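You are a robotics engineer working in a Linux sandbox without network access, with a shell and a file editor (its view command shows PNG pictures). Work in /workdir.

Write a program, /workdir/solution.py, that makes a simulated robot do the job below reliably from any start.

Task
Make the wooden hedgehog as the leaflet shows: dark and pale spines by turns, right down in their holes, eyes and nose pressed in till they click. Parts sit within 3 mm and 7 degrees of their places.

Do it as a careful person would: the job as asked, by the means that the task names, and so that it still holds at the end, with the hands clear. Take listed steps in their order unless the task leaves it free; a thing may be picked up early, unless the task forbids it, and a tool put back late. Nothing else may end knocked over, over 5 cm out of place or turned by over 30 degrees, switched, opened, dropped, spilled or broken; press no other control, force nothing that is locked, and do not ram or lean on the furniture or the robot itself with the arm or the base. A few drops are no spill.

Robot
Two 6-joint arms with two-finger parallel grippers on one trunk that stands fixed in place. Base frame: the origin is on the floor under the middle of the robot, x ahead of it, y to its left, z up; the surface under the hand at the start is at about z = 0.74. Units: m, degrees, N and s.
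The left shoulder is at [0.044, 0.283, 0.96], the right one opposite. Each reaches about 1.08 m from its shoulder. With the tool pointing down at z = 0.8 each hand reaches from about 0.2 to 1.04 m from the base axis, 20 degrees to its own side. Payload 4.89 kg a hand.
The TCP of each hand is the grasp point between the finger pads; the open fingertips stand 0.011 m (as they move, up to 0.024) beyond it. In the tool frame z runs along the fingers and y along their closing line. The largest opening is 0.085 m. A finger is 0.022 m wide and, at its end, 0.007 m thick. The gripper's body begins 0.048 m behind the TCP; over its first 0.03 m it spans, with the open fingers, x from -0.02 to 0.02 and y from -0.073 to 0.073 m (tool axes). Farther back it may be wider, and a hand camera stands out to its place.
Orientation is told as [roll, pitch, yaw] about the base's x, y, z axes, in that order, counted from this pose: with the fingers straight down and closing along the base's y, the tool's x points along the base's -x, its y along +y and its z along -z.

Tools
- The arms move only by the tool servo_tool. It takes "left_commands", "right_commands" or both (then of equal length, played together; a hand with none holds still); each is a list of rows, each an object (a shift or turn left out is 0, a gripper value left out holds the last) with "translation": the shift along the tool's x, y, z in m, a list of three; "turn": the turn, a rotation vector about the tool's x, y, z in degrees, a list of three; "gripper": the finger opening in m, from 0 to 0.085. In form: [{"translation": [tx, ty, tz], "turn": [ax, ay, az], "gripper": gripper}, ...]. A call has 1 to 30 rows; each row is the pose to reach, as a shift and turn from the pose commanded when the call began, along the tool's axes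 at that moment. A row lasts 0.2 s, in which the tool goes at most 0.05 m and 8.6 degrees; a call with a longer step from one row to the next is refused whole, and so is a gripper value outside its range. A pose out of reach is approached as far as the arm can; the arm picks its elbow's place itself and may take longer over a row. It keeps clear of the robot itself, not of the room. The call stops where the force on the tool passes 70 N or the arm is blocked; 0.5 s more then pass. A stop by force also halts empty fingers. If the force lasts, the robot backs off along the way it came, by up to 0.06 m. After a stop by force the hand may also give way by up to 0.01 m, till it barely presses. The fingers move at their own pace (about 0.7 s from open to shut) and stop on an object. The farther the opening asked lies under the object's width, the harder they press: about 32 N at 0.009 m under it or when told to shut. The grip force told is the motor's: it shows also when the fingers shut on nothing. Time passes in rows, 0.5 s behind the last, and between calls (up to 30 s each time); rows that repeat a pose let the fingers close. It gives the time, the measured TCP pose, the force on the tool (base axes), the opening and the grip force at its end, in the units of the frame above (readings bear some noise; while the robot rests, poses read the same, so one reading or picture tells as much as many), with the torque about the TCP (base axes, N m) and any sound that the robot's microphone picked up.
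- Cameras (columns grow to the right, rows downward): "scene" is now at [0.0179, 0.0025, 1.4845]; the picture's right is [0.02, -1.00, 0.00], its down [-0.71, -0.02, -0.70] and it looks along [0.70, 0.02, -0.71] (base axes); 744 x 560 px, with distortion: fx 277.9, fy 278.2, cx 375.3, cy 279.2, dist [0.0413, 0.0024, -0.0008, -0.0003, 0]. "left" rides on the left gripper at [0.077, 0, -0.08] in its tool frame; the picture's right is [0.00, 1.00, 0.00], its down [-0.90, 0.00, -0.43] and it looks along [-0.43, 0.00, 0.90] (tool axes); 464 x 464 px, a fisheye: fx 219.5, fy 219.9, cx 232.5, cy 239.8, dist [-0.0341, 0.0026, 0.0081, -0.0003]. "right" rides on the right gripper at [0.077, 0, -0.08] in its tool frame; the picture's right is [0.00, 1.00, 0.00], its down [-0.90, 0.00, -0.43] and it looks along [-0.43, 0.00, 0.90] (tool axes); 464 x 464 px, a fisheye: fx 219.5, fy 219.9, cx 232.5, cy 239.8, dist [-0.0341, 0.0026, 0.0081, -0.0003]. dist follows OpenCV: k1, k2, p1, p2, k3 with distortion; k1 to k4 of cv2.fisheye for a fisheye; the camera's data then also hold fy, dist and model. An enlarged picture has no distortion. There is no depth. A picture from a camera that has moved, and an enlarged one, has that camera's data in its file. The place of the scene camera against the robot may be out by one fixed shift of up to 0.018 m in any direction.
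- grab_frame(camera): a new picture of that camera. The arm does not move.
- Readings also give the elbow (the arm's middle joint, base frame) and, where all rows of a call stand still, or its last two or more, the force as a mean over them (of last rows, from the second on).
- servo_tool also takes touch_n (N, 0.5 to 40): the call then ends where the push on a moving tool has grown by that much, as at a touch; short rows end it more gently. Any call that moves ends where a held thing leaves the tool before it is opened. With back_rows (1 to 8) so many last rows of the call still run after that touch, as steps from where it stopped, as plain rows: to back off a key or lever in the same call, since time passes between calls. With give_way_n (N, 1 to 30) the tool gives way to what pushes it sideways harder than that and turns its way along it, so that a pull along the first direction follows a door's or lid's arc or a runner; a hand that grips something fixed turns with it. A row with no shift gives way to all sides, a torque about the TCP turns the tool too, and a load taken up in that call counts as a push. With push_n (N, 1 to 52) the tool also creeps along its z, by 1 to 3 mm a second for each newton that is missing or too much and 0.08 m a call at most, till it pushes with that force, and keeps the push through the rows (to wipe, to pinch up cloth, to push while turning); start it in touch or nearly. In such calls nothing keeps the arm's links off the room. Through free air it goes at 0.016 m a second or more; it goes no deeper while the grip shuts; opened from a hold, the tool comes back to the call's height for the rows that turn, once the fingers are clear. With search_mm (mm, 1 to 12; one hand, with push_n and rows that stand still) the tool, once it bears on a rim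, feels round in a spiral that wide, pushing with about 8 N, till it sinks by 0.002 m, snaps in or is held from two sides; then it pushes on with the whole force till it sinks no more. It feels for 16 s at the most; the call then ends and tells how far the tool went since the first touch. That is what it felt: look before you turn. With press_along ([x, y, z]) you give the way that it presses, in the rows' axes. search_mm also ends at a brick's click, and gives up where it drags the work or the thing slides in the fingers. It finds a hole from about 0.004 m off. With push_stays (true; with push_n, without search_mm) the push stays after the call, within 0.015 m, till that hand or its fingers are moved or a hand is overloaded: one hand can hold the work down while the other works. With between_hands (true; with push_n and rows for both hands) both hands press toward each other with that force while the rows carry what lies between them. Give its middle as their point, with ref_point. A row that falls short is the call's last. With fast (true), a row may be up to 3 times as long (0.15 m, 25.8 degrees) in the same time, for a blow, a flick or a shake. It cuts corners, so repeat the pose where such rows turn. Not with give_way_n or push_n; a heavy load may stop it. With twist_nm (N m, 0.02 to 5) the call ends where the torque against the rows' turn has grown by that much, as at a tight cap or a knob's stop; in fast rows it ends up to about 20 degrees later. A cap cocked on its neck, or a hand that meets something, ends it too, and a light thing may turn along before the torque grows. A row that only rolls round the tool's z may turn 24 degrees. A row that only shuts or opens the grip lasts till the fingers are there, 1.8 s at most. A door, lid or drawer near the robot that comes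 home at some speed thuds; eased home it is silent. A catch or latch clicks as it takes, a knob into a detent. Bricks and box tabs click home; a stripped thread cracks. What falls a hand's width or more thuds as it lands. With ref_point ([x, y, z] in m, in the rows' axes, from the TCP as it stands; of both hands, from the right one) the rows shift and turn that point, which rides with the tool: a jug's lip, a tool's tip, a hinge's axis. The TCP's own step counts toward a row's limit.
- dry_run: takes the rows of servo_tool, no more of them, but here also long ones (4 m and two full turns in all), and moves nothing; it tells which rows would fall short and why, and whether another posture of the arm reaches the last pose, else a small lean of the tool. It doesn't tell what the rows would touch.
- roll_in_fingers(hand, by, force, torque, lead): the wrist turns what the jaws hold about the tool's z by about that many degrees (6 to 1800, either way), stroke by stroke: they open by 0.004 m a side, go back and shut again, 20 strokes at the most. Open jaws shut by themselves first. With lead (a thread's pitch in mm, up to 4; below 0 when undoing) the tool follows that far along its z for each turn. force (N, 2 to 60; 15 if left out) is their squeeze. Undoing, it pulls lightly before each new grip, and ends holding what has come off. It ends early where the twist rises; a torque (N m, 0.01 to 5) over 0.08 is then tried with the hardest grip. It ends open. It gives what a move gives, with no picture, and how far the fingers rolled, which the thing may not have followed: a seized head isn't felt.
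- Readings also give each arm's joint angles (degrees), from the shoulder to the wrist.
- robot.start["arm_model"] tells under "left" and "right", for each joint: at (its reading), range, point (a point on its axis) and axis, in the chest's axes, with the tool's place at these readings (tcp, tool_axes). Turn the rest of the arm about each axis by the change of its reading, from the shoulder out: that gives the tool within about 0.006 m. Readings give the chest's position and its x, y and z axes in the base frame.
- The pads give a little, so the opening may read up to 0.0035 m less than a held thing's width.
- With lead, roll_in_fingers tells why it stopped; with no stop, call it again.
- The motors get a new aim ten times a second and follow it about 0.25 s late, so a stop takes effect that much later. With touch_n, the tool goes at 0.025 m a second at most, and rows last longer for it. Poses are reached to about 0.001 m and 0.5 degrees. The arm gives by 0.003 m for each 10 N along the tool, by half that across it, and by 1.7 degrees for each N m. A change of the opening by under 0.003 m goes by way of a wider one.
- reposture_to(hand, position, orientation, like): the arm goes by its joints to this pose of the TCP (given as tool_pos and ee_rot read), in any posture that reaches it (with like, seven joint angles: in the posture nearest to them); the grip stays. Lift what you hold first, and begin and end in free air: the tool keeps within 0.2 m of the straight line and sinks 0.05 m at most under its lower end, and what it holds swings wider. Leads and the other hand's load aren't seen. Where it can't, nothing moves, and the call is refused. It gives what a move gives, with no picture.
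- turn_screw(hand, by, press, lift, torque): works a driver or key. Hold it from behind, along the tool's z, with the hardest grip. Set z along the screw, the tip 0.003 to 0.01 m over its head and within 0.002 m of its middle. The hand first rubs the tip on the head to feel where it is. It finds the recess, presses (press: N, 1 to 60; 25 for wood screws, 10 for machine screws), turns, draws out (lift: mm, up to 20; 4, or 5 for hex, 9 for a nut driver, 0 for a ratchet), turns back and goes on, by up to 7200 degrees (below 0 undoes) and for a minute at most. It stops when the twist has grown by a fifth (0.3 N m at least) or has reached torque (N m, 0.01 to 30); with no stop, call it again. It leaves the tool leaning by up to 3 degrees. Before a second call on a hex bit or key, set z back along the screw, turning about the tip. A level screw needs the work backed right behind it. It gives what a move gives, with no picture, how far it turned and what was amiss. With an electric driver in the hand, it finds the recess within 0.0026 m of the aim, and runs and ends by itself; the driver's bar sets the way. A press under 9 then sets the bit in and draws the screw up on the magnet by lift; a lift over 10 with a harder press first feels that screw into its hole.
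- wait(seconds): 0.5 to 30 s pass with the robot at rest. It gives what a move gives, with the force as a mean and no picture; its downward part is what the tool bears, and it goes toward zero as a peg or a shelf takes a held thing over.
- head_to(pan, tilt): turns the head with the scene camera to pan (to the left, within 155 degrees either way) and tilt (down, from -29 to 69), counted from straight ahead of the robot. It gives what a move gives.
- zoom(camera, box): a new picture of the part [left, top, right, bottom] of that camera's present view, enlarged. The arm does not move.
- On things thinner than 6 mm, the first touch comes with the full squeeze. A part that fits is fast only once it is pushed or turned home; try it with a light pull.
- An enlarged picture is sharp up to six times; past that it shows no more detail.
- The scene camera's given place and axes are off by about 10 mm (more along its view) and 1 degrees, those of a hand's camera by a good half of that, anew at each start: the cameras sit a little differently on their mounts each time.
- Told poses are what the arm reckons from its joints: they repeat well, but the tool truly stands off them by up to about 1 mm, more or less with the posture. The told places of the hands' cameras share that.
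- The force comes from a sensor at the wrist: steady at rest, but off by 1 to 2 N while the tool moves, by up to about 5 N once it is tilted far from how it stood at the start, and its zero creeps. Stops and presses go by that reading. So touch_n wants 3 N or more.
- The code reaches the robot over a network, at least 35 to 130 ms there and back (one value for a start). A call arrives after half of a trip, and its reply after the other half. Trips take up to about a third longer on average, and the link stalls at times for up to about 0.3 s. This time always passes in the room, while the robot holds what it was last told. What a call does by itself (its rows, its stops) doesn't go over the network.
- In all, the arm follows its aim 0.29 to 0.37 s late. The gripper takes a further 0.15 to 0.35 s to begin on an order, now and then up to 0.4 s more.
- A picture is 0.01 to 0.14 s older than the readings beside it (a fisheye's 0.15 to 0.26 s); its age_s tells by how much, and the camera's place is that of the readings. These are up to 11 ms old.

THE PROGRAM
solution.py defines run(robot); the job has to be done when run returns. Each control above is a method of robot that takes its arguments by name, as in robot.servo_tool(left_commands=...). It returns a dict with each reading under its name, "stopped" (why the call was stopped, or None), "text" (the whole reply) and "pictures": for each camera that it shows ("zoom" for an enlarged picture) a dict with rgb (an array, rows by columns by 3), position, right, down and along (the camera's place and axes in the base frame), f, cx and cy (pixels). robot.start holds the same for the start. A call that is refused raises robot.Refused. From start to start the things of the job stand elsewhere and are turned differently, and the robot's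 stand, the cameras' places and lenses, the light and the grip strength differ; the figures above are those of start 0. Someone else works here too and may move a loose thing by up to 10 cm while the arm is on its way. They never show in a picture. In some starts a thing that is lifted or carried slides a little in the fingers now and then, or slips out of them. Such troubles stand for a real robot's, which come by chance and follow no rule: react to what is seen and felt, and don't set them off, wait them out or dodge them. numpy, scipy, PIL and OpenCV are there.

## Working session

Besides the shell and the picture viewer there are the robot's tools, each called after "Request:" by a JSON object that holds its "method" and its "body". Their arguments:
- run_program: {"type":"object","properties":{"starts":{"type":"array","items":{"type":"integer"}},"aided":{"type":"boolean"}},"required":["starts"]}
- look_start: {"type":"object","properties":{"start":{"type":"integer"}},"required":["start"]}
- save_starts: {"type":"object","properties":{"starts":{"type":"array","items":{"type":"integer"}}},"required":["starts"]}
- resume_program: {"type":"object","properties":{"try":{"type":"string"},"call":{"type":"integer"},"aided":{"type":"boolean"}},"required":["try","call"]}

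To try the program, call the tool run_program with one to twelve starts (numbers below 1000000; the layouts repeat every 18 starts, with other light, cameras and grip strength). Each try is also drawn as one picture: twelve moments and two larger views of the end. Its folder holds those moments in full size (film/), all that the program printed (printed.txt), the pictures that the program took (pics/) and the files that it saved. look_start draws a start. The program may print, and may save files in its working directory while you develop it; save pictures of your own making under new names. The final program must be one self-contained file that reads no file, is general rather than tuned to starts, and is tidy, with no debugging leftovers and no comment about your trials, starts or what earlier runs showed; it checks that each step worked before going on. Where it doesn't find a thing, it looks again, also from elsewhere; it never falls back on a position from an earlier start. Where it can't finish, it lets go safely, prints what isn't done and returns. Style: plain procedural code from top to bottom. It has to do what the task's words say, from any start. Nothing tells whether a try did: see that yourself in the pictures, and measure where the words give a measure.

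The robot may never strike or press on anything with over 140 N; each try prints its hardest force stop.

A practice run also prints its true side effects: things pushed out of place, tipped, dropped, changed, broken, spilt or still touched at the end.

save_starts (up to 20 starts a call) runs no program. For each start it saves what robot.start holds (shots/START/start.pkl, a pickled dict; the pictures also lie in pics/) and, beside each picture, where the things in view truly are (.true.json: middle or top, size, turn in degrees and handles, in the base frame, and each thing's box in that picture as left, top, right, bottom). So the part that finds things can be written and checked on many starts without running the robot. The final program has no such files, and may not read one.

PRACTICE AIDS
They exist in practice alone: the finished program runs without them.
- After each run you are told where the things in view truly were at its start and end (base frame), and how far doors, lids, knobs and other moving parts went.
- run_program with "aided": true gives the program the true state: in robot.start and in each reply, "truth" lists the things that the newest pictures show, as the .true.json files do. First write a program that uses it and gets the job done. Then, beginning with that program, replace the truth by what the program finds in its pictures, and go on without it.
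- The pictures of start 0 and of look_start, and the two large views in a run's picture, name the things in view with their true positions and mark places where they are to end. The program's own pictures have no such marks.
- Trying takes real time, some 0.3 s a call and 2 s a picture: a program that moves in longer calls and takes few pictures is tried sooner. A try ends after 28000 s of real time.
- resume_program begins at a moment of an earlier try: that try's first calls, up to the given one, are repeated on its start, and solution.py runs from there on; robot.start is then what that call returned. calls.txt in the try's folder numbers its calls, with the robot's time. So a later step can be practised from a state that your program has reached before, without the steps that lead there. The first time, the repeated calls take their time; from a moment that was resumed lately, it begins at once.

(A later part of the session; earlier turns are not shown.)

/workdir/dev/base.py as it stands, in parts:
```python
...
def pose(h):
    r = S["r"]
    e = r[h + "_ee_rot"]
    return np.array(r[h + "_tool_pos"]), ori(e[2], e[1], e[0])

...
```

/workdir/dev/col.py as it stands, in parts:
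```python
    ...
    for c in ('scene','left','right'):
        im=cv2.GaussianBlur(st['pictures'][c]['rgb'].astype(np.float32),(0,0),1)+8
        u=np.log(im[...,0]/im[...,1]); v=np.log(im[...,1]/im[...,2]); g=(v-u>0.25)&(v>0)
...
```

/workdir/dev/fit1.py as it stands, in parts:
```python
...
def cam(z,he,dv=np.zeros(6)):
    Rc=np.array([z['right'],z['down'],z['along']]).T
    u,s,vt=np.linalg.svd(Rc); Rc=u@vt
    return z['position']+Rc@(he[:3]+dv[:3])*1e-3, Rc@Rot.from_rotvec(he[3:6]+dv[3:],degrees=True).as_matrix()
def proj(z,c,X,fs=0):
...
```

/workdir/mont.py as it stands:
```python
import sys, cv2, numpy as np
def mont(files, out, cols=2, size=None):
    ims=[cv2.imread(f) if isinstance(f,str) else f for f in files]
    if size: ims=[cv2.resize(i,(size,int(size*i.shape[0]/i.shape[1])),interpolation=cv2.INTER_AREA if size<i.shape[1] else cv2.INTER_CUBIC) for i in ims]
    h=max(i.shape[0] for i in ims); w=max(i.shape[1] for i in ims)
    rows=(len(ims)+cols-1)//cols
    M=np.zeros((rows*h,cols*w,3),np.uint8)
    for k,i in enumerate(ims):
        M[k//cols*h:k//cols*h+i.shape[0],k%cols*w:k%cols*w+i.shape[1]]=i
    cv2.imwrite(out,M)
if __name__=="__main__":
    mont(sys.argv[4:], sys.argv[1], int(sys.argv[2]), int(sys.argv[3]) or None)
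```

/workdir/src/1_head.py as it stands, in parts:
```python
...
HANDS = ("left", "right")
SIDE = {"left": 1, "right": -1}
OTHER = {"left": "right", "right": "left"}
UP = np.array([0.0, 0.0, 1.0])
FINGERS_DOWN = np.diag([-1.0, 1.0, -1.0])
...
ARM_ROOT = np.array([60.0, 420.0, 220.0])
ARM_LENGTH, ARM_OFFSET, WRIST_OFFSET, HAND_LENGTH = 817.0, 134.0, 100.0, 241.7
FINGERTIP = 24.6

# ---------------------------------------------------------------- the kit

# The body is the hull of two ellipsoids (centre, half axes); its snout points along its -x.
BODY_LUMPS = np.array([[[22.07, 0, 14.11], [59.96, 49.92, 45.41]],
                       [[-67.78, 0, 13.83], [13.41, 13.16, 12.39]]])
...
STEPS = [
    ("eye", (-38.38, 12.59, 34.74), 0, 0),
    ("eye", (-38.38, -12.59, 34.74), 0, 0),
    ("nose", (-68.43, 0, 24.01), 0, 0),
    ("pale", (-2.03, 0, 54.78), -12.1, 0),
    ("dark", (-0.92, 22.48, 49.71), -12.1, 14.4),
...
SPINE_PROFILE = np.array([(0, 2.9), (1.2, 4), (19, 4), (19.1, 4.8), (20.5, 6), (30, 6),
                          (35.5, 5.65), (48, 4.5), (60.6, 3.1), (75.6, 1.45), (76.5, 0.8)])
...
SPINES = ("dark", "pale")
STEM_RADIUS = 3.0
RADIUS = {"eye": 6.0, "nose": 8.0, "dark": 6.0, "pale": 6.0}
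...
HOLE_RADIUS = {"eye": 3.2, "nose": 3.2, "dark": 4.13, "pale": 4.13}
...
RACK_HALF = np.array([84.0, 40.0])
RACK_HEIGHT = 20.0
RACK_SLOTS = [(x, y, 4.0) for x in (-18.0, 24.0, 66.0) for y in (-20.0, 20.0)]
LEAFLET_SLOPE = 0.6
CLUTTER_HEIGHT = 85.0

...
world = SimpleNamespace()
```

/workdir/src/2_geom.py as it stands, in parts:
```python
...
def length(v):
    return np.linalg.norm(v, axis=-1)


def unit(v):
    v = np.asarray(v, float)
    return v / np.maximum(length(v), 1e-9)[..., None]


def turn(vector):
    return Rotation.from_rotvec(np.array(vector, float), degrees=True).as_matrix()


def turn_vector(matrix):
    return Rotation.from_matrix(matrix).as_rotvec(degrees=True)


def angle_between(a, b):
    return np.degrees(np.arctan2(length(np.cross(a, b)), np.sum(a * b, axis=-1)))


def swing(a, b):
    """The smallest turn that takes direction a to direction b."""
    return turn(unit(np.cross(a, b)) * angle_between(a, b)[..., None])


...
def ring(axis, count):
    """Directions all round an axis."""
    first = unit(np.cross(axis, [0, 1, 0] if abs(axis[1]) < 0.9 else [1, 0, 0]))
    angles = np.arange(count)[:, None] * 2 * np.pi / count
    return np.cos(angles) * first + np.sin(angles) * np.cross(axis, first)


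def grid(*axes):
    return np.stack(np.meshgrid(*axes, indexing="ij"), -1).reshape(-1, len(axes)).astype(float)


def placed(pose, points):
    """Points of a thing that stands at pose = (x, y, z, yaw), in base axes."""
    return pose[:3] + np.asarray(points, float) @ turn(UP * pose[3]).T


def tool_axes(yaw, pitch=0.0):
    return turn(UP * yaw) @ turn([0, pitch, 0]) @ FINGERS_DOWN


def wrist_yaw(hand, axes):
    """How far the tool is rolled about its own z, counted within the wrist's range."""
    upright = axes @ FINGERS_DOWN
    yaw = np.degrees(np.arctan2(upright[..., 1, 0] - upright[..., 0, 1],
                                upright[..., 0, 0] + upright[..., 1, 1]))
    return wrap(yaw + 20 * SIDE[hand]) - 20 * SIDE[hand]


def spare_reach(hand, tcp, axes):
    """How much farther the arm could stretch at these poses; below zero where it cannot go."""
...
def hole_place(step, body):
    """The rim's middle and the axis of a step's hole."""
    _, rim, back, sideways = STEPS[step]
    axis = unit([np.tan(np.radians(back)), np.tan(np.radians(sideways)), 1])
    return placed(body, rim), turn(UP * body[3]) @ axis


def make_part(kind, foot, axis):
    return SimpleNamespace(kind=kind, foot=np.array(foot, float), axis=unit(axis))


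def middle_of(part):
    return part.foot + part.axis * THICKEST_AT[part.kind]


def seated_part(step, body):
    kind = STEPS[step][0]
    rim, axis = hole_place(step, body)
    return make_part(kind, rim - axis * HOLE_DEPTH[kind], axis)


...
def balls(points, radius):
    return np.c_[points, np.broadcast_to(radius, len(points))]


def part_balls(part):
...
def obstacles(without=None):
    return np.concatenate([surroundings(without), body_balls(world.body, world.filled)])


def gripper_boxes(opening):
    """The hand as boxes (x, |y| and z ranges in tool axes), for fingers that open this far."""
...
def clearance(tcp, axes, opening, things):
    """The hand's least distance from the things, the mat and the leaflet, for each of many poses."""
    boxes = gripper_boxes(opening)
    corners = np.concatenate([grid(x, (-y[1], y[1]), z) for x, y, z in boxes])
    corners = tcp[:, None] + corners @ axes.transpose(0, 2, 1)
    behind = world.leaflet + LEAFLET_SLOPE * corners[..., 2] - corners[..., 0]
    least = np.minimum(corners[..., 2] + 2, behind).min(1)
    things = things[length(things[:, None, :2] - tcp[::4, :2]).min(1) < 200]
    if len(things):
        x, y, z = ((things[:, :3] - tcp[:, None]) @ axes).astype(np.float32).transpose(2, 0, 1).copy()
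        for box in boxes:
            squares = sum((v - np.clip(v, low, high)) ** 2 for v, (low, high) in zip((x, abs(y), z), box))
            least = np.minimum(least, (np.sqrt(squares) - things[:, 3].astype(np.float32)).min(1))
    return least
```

```bash
cd /workdir && python3 - <<'E'
import re
s=open('src/2_geom.py').read()
s=s.replace('''    behind = world.leaflet + LEAFLET_SLOPE * corners[..., 2] - corners[..., 0]
    least = np.minimum(corners[..., 2] + 2, behind).min(1)
''','''    least = corners[..., 2].min(1) * 3
''').replace("from the things, the mat and the leaflet,","from the things and the mat,")
open('src/2_geom.py','w').write(s)
s=open('src/1_head.py').read()
s=s.replace("LEAFLET_SLOPE = 0.6\n","").replace("FINGERTIP = 24.6\n","FINGERTIP = 24.6\nWIDE_OPEN = 85.0\nPARKING = np.array([560.0, 380.0, 270.0])\n")
open('src/1_head.py','w').write(s)
E
cat > src/4_move.py <<'E'
# ---------------------------------------------------------------- moving

def tool_pose(hand):
    tcp = np.array(world.reading[hand + "_tool_pos"]) * 1000 - world.origin[hand]
    axes = Rotation.from_euler("xyz", world.reading[hand + "_ee_rot"], degrees=True).as_matrix()
    return tcp, axes @ FINGERS_DOWN


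def opening_of(hand):
    return world.reading[hand + "_grip_width"] * 1000


def servo(hand, rows, **options):
    """Plays rows, and tells why they were stopped, if they were."""
    world.reading = world.robot.servo_tool(**{hand + "_commands": rows}, **options)
    heard = [line for line in world.reading["text"].splitlines() if line.startswith("heard")]
    world.clicks += any("snap" in line or "click" in line for line in heard)
    return world.reading["stopped"]


def set_fingers(hand, opening):
    servo(hand, [{"gripper": opening / 1000}])


def poses_between(hand, start, end, step):
    """Evenly spaced poses up to the end; the wrist rolls the way that its range allows."""
    yaws = [wrist_yaw(hand, axes) for _, axes in (start, end)]
    tilts = [turn_vector(swing(-UP, axes[:, 2])) for _, axes in (start, end)]
    angle = abs(yaws[1] - yaws[0]) + length(tilts[1] - tilts[0])
    count = int(max(length(end[0] - start[0]) / step, angle / 8)) + 1
    return [(start[0] + (end[0] - start[0]) * share,
             turn(tilts[0] + (tilts[1] - tilts[0]) * share) @ tool_axes(yaws[0] + (yaws[1] - yaws[0]) * share))
            for share in np.arange(1, count + 1) / count]


def move(hand, stops, step=40.0, opening=None, touch=None):
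    """Goes through poses (tcp, axes), and tells why it was stopped, if it was."""
    path = [tool_pose(hand)]
    for stop in stops:
        path += poses_between(hand, path[-1], stop, step)
    path = path[1:] + ([] if touch else path[-1:])
    options = {"touch_n": touch} if touch else {}
    fingers = {} if opening is None else {"gripper": opening / 1000}
    while path:
        tcp, axes = tool_pose(hand)
        lead_in = poses_between(hand, (tcp, axes), path[0], 45.0)
        if len(lead_in) > 4:
            return "the arm fell short"
        rows = [{"translation": ((place - tcp) @ axes / 1000).tolist(),
                 "turn": turn_vector(axes.T @ aim).tolist(), **fingers} for place, aim in lead_in + path[1:19]]
        stopped = servo(hand, rows, **options)
        if stopped:
            return stopped
        path = path[19:]
    return None


def shift(hand, by, **options):
    tcp, axes = tool_pose(hand)
    return move(hand, [(tcp + by, axes)], **options)


def in_room(grasp, tcp, axes):
    """The place of a part that is held like this by a tool at that pose."""
    return make_part(grasp.kind, tcp + axes @ grasp.foot, axes @ grasp.axis)


def in_tool(part, tcp, axes):
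    return make_part(part.kind, (part.foot - tcp) @ axes, part.axis @ axes)


def room_along(hand, start, end, opening, things):
    """The least distance that the hand and its load keep from the things on a straight way."""
    tcp, axes = map(np.array, zip(start, *poses_between(hand, start, end, 12.0)))
    room = clearance(tcp, axes, opening, things).min()
    if world.held[hand]:
        load = part_balls(world.held[hand])[:8:2]
        places = (tcp[:, None] + load[:, :3] @ axes.transpose(0, 2, 1)).reshape(-1, 1, 3)
        room = min(room, (length(places - things[:, :3]) - things[:, 3]).min(initial=99) - 7)
    return room


def travel(hand, tcp, axes, opening=None, then=()):
    """Goes to a pose over whatever is in the way, and on through the poses of `then`."""
    if length(tcp - parking_place(hand)) > 1:
        park(OTHER[hand])
    here, here_axes = tool_pose(hand)
    things = obstacles()
    widest = max(opening_of(hand), opening or 0)
    for height in np.arange(min(here[2], tcp[2], 250), 270, 15):
        way = [(np.r_[here[:2], max(here[2], height)], here_axes), (np.r_[tcp[:2], max(tcp[2], height)], axes)]
        if room_along(hand, *way, widest, things) > 12:
            break
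    return move(hand, way + [(tcp, axes), *then], opening=opening)


def parking_place(hand):
    return PARKING * [1, SIDE[hand], 1]


def park(hand):
    if length(tool_pose(hand)[0] - parking_place(hand)) > 30:
        travel(hand, parking_place(hand), FINGERS_DOWN)


E
cat > src/5_see.py <<'E'
# ---------------------------------------------------------------- pictures

def read_mount(hand):
    """Where the hand's camera is said to sit on the tool."""
    lens = world.robot.start["pictures"][hand]
    tcp, axes = tool_pose(hand)
    place = (np.array(lens["position"]) * 1000 - world.origin[hand] - tcp) @ axes
    return SimpleNamespace(lens=lens, place=place, axes=axes.T @ np.c_[lens["right"], lens["down"], lens["along"]],
                           error=np.zeros(6), mat_hue=-0.2)


def camera_of(view, nudge=0.0):
    """The true place and axes of the camera that took a view."""
    error = world.camera[view.hand].error + nudge
    return view.place - world.origin[view.hand] + view.axes @ error[:3], view.axes @ turn(error[3:])


def project(view, points, nudge=0.0):
    place, axes = camera_of(view, nudge)
    local = (points - place) @ axes
    return view.centre + view.f * local[..., :2] / np.maximum(local[..., 2:], 1.0)


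def ray_through(view, pixel):
    place, axes = camera_of(view)
    return place, unit(axes @ np.r_[(pixel - view.centre) / view.f, 1])


def pixels_per_mm(view, point):
    place, axes = camera_of(view)
    return view.f / ((point - place) @ axes[:, 2])


def look_up(image, pixels, outside=0):
    column, row = np.moveaxis(np.rint(pixels).astype(int), -1, 0)
    inside = (column >= 0) & (row >= 0) & (column < image.shape[1]) & (row < image.shape[0])
    return np.where(inside, image[row * inside, column * inside], outside)


def make_view(hand, picture):
    """A picture with its camera, its colours told against the mat's, and where the fingers hide it."""
    view = SimpleNamespace(hand=hand, tool=tool_pose(hand), f=picture["f"],
                           centre=np.array([picture["cx"], picture["cy"]]),
                           place=np.array(picture["position"]) * 1000,
                           axes=np.c_[picture["right"], picture["down"], picture["along"]],
                           rgb=cv2.GaussianBlur(picture["rgb"].astype(np.float32), (0, 0), 0.8))
    red, green, blue = np.log(view.rgb + 8).transpose(2, 0, 1)
    greenish = (2 * green - red - blue > 0.25) & (green > blue)
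    if greenish.mean() > 0.1:
        world.camera[hand].mat_hue = np.median((red - green)[greenish])
    view.warmth = red - green - world.camera[hand].mat_hue
    view.light = green
    view.clear = np.zeros(green.shape, np.uint8)
    view.clear[2:-2, 2:-2] = 1
    half = opening_of(hand) / 2
    for x, y, z in gripper_boxes(2 * half)[:7]:
        for side in (-1, 1):
            corners = view.tool[0] + grid(x, [side * (half - 0.8), side * (y[1] + 1)], z) @ view.tool[1].T
            cv2.fillConvexPoly(view.clear, cv2.convexHull(project(view, corners).astype(np.int32)), 0)
    return view


def take_view(hand, centre, radius):
    """An enlarged picture of what lies within a radius of a point."""
    camera = world.camera[hand]
    tcp, axes = tool_pose(hand)
    sight = centre - tcp - axes @ camera.place
    local = (sight + radius * ring(unit(sight), 16)) @ axes @ camera.axes - camera.error[:3]
    angle = np.radians(angle_between(local, UP))[:, None]
    angle = angle * np.polyval([*camera.lens["dist"][::-1], 1], angle ** 2)
    rim = [camera.lens["cx"], camera.lens["cy"]] + camera.lens["f"] * angle * unit(local[:, :2])
    size = camera.lens["rgb"].shape[0]
    half = int(np.clip(np.ptp(rim, axis=0).max() / 2, 39, 0.4 * size))
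    column, row = (int(v) for v in np.clip((rim.min(0) + rim.max(0)) / 2, half, size - half))
    reply = world.robot.zoom(camera=hand, box=[column - half, row - half, column + half, row + half])
    return make_view(hand, reply["pictures"]["zoom"])


def look_at(hand, point, radius, distance, yaw=0.0, pitch=0.0, bearing=15.0, opening=WIDE_OPEN):
    """Brings the camera to see a point `bearing` off the fingers' direction, and takes a view."""
    sight = np.array([-np.sin(np.radians(bearing)), 0, np.cos(np.radians(bearing))])
    outward = unit(np.cross(point - ARM_ROOT * [1, SIDE[hand], 1], UP))
    for lean in range(0, 50, 5):
        axes = turn(outward * lean) @ tool_axes(yaw, pitch)
        tcp = point - axes @ (sight * distance + world.camera[hand].place)
        while clearance(tcp[None], axes[None], WIDE_OPEN, obstacles())[0] < 15:
            tcp = tcp - axes @ sight * 15
        if spare_reach(hand, tcp, axes) > 15:
            break
    travel(hand, tcp, axes, opening=None if world.held[hand] else opening)
    return take_view(hand, point, radius)


# ---------------------------------------------------------------- fitting shapes to pictures
# A shape is a list of convex pieces. Each is a cloud of points, with the change of colour
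# that is expected outward across its outline (None for any change).

FROM_WOOD_TO_MAT = np.array([-2.0, 2.0, 0.0])
OUT_OF_A_HOLE = np.array([1.0, 0.0, 0.0])


def contour(pixels, cloud, spacing):
    """Points of a convex cloud along its outline in a picture, and the outline's normals there."""
    order = cv2.convexHull(pixels.astype(np.float32), returnPoints=False)[:, 0]
    following = np.roll(order, -1)
    sides = pixels[following] - pixels[order]
    run = np.r_[0, np.cumsum(length(sides))]
    stations = np.linspace(0, run[-1], int(np.clip(run[-1] / spacing, 20, 160)), endpoint=False)
    side = np.searchsorted(run, stations, "right") - 1
    share = ((stations - run[side]) / length(sides)[side])[:, None]
    points = cloud[order[side]] * (1 - share) + cloud[following[side]] * share
    return points, unit(sides[side])[:, ::-1] * [1, -1]


def hidden(view, points, blockers):
    """Which points lie behind one of these balls."""
    place = camera_of(view)[0]
    towards = blockers[:, :3] - place
    along = unit(points - place) @ towards.T
    near = length(towards) ** 2 - along ** 2 < (blockers[:, 3] + 1) ** 2
    return (near & (along < length(points - place)[:, None] + 3)).any(1)


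def edge_strength(view, pixels, normals, change, offsets):
    """From 0 to 1, how clearly an edge crosses each normal at each offset."""
    places = pixels[:, None] + normals[:, None] * offsets[:, None]
    beside = (normals[:, ::-1] * [1.5, -1.5])[:, None]
    colours = sum(cv2.remap(view.rgb, (places + k * beside).astype(np.float32), None, cv2.INTER_CUBIC,
                            borderMode=cv2.BORDER_REPLICATE) for k in (-1, 0, 1)) / 3
    level = gaussian_filter1d(colours.mean(2), 8, axis=1)[..., None] + 25
    slope = np.gradient(colours, offsets, axis=1) / level
    if change is None:
        slope = length(slope * 2 - slope.mean(2, keepdims=True) * 1.5)
    else:
        slope = np.maximum(slope @ change, 0)
    peak = np.zeros(slope.shape, bool)
    peak[:, 1:-1] = (slope[:, 1:-1] > slope[:, :-2]) & (slope[:, 1:-1] >= slope[:, 2:])
    return peak * np.clip((slope - 0.008) / (slope + 0.02), 0, 1)


def best_amounts(strength, offsets, rates, drift):
    """How much of each way to move lays most outline points on edges.

    A point moves by rates @ amounts; drift is what has been used of each way already."""
    chance = np.random.default_rng(0)
    count, ways = rates.shape
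    amounts = np.zeros(ways)
    width = offsets[-1] / 2
    while width > 0.7:
        blur = np.exp(-0.5 * ((offsets[:, None] - offsets) / max(width / 4, 0.8)) ** 2).astype(np.float32)
        reward = np.pad(np.sqrt(strength ** 2 @ blur ** 2), ((0, 0), (1, 1)))
        spread = np.linalg.inv(np.eye(ways) + rates.T @ rates / (count * width ** 2))
        trials = amounts + chance.multivariate_normal(np.zeros(ways), spread, 1200) * np.linspace(0, 1.3, 1200)[:, None] ** 0.4
        columns = np.clip(np.rint((trials @ rates.T - offsets[0]) / (offsets[1] - offsets[0])) + 1, 0, len(offsets) + 1)
        scores = reward[np.arange(count), columns.astype(int)].sum(1) - 0.5 * length(trials + drift) ** 2
        amounts = trials[scores.argmax()]
        width *= 0.6
    for width in (1.5, 1.2, 1.0, 0.8, 0.8, 0.8):
        pull = strength * np.exp(-0.5 * ((offsets - (rates @ amounts)[:, None]) / width) ** 2)
        weight = pull.sum(1) / (pull.sum(1) + 0.2)
        aims = pull @ offsets / (pull.sum(1) + 1e-9)
        amounts = np.linalg.solve(rates.T * weight @ rates + 2 * np.eye(ways), rates.T @ (weight * aims) - 2 * drift)
    on_edge = (strength * (abs(offsets - (rates @ amounts)[:, None]) < 1.5)).max(1)
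    return amounts, np.minimum(on_edge / 0.4, 1)


def moved(points, pivot, motion):
    return pivot + motion[:3] + (points - pivot) @ turn(motion[3:6]).T


def fit_shape(views, shape, pivot, ways, reaches, blockers, solid=False):
    """Moves a shape till its outline lies on the views' edges.

    Each row of `ways` is a likely motion: a shift, a turn about the pivot and a nudge of the camera.
    Gives the motion, and for each piece how well the points of its visible outline lie on edges."""
    amounts = np.zeros(len(ways))
    for reach in reaches:
        reach = max(4, round(reach * max(pixels_per_mm(view, pivot) for view in views)))
        offsets = np.arange(-reach, reach + 0.1, 0.5)
        motion = amounts @ ways
        strengths, rates, owners = [], [], []
        for view in views:
            flat = [project(view, moved(cloud, pivot, motion), motion[6:]) for cloud, _ in shape]
            for index, (cloud, change) in enumerate(shape):
                points, normals = contour(flat[index], cloud, 4)
                pixels, *others = (project(view, moved(points, pivot, m), m[6:]) for m in [motion, *(motion + ways / 50)])
                seen = (look_up(view.clear, pixels) > 0) & ~hidden(view, moved(points, pivot, motion), blockers)
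                if solid:
                    hull = cv2.convexHull(flat[1 - index].astype(np.float32))
                    seen &= [cv2.pointPolygonTest(hull, tuple(pixel), True) < -1 for pixel in pixels]
                strengths.append(edge_strength(view, pixels, normals, change, offsets)[seen])
                rates.append(50 * np.sum((others - pixels) * normals, axis=2).T[seen])
                owners += [index] * seen.sum()
        if len(owners) < 10:
            return amounts @ ways, [np.zeros(0)] * len(shape)
        step, on_edge = best_amounts(np.concatenate(strengths), offsets, np.concatenate(rates), amounts)
        amounts = amounts + step
    return amounts @ ways, [on_edge[np.equal(owners, index)] for index in range(len(shape))]


def share_on_edges(pieces):
    points = np.concatenate(pieces)
    return points.sum() / (len(points) + 3)


def ways_to_move(shifts=(), turns=(), camera=()):
    return np.array([np.r_[v, np.zeros(9)] for v in shifts] + [np.r_[0, 0, 0, v, np.zeros(6)] for v in turns]
                    + [np.r_[np.zeros(6), v] for v in camera])


def globe(count):
    height = np.linspace(-1, 1, count)
    angle = np.arange(count) * np.pi * (3 - np.sqrt(5))
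    return np.c_[np.sqrt(1 - height ** 2) * np.cos(angle), np.sqrt(1 - height ** 2) * np.sin(angle), height]


def body_cloud():
    cloud = np.concatenate([centre + globe(count) * half for (centre, half), count in zip(BODY_LUMPS, (5000, 1000))])
    return cloud[cloud[:, 2] > 0]


def rack_cloud():
    return grid((-1, 1), (-1, 1), (0, 1)) * [*RACK_HALF, RACK_HEIGHT]


def body_shape(body):
    shape = [(placed(body, body_cloud()), FROM_WOOD_TO_MAT)]
    for step, (kind, *_) in enumerate(STEPS):
        if step not in world.filled:
            rim, axis = hole_place(step, body)
            shape.append((rim + HOLE_RADIUS[kind] * ring(axis, 48), OUT_OF_A_HOLE))
    return shape


def part_shape(part):
    """The tenon or stem, and the head."""
    def turned(profile):
        return np.concatenate([part.foot + part.axis * station + radius * ring(part.axis, 36)
                               for station, radius in profile])
    if part.kind in SPINES:
        return [(turned(SPINE_PROFILE[:3]), None), (turned(SPINE_PROFILE[3:]), None)]
    return [(turned([(0, STEM_RADIUS - 0.5), (0.5, STEM_RADIUS), (10, STEM_RADIUS)]), None),
            (middle_of(part) + RADIUS[part.kind] * globe(1000), None)]


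def blockers_for(hand, skip_step=None, skip_part=None, load=True):
    """The parts that may hide something from a hand's camera, as balls."""
    parts = [seated_part(step, world.body) for step in world.filled if step != skip_step]
    parts += [part for part in world.parts if part is not skip_part]
    if load and world.held[hand]:
        parts.append(in_room(world.held[hand], *tool_pose(hand)))
    return np.concatenate([np.zeros((0, 4))] + [part_balls(part) for part in parts])


def fit_body(views, body, slack, height_slack=0.7, camera=()):
    """The body's pose near a guess, how well it fits (0 to 1), and the nudge that the camera wants."""
    pivot = placed(body, [10, 0, 40])
    ways = ways_to_move(np.diag([slack, slack, height_slack]), [UP * slack], camera)
    motion, pieces = fit_shape(views, body_shape(body), pivot, ways, (2 * slack, 1.2, 0.6), blockers_for(views[0].hand))
    return np.r_[moved(body[:3], pivot, motion), body[3] + motion[5]], share_on_edges(pieces), motion[6:]


def fit_part(views, part, ways, reach, blockers, pivot=None):
    """A part's place near a guess, and how well its tenon and its head fit (0 to 1)."""
    pivot = middle_of(part) if pivot is None else pivot
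    motion, pieces = fit_shape(views, part_shape(part), pivot, ways, (reach, reach / 2, 0.8), blockers, solid=True)
    found = make_part(part.kind, moved(part.foot, pivot, motion), turn(motion[3:6]) @ part.axis)
    return found, share_on_edges(pieces[:1]), share_on_edges(pieces[1:])


def search_on_mat(view, cloud, warmth, centre, span, yaws):
    """Where a wooden thing of this shape and warmth lies with mat all round it, and how well (0 to 1)."""
    wood = np.exp(-0.5 * ((view.warmth - warmth) / 0.17) ** 2)
    mat = np.clip((0.3 - view.warmth) / 0.2, 0, 1)
    inner, outer = (np.where(view.clear, image, 0.5) for image in (wood, 0.7 * mat + 0.3 * (1 - wood)))
    best = (-1.0, None)
    for pitch in (9.0, 3.0, 1.0):
        steps = np.arange(-span, span + 0.1, pitch)
        shifts = grid(steps, steps, [0])[:, None]
        best = (-1.0, None)
        for yaw in yaws:
            points = placed(np.r_[centre[:2], 0, yaw], cloud)
            scale = pixels_per_mm(view, points.mean(0))
            points, normals = contour(project(view, points), points, 12 * scale)
            pixels = project(view, points + shifts)
            margin = normals * scale * (2 + pitch / 2)
            inside = (look_up(inner, pixels - margin, 0.4).mean(1)
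                      + look_up(inner, (pixels + pixels.mean(1, keepdims=True)) / 2, 0.4).mean(1)) / 2
            scores = inside * look_up(outer, pixels + margin, 0.4).mean(1)
            if scores.max() > best[0]:
                best = (scores.max(), np.r_[centre[:2] + shifts[scores.argmax(), 0, :2], 0, yaw])
        centre, span, yaws = best[1], 4 * pitch / 3, best[1][3] + np.arange(-3, 4) * pitch / 2
    return best[1], best[0]


E
cat > dev/off.py <<'E'
import time,sys,pickle,glob,os
sys.path.insert(0,'/workdir')
from mont import mont
for f in sorted(glob.glob('/workdir/src/[0-9]*.py')): exec(compile(open(f).read(),f,'exec'))
np.set_printoptions(precision=2,suppress=True,linewidth=200)
def reset():
    world.origin={h:UP*740 for h in HANDS}; world.camera={h:SimpleNamespace(error=np.zeros(6),mat_hue=-.2) for h in HANDS}
    world.filled=[];world.parts=[];world.racks=[];world.held={h:None for h in HANDS};world.clutter=np.zeros((0,4))
reset()
def oldview(z):
    world.reading=z['read']; return make_view(z['hand'],z)
def draw(view,shape,col=(0,255,255),im=None,k=1):
    if im is None: im=cv2.resize((view.rgb[:,:,::-1]*(0.6+0.4*view.clear[...,None])).astype(np.uint8),None,fx=k,fy=k,interpolation=cv2.INTER_CUBIC)
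    for cloud,_ in shape:
        p,n=contour(project(view,cloud),cloud,5)
        for u in project(view,p): cv2.circle(im,tuple(int(v*16) for v in (u+.5)*k-.5),10,col,-1,cv2.LINE_AA,4)
    return im
E
cat > /tmp/t1.py <<'E'
exec(open('dev/off.py').read())
L=pickle.load(open('runs/003_start12/log.pkl','rb'))+pickle.load(open('runs/004_start12/log.pkl','rb'))[:16]
world.camera['left'].error=np.array([0.74,3.33,3.17,-0.14,-0.25,0.27])
ims=[]
for z in [z for z in L if z['tag']=='body'][::7]:
    v=oldview(z); t=time.time()
    b,s=search_on_mat(v,body_cloud(),0.7,np.array([760,30]),100,range(0,360,15)); t1=time.time()
    b2,q,_=fit_body([v],b,3,3)
    print(b,'%.2f'%s,b2,'%.2f'%q,'%.1f %.1f'%(t1-t,time.time()-t1)); ims.append(draw(v,body_shape(b2)))
ims=ims[:4]
reset()
for s in (8,9,10,17):
    v=oldview(pickle.load(open(f'runs/009_start{s}/log.pkl','rb'))[1])
    r,sc=search_on_mat(v,rack_cloud(),0.42,np.array([760,130]),100,(-10,0,10))
    m,p=fit_shape([v],[(placed(r,rack_cloud()),FROM_WOOD_TO_MAT)],r[:3],ways_to_move(np.eye(3)*4,[UP*2]),(5,2,1),np.zeros((0,4)))
    r2=r+m[[0,1,2,5]]; print(r,sc,r2,share_on_edges(p)); ims.append(draw(v,[(placed(r2,rack_cloud()),0)]))
mont(ims,'/tmp/m.png',4)
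E
python3 /tmp/t1.py
```

```text
[745.  12.   0.   6.] 0.84 [744.59  11.62  -1.39   6.34] 0.92 0.1 0.1
[744.  12.   0.   6.] 0.83 [743.66  12.24  -0.76   6.47] 0.98 0.1 0.1
[744.  12.   0.   6.] 0.76 [744.1   11.95  -0.36   6.33] 0.97 0.1 0.1
[810. 171.   0.   0.] 0.68534386 [809.56 171.3   12.01  -0.03] 0.8928679579932901
[761. 130.   0.   0.] 0.76125336 [760.33 129.54  11.58  -0.15] 0.8621340299653141
[772. 173.   0.   0.] 0.6206734 [770.97 174.68   3.26   0.69] 0.6324011924390651
[801. 119.   0.   0.] 0.8036229 [801.73 118.98   3.77   0.17] 0.8495375264155655
```

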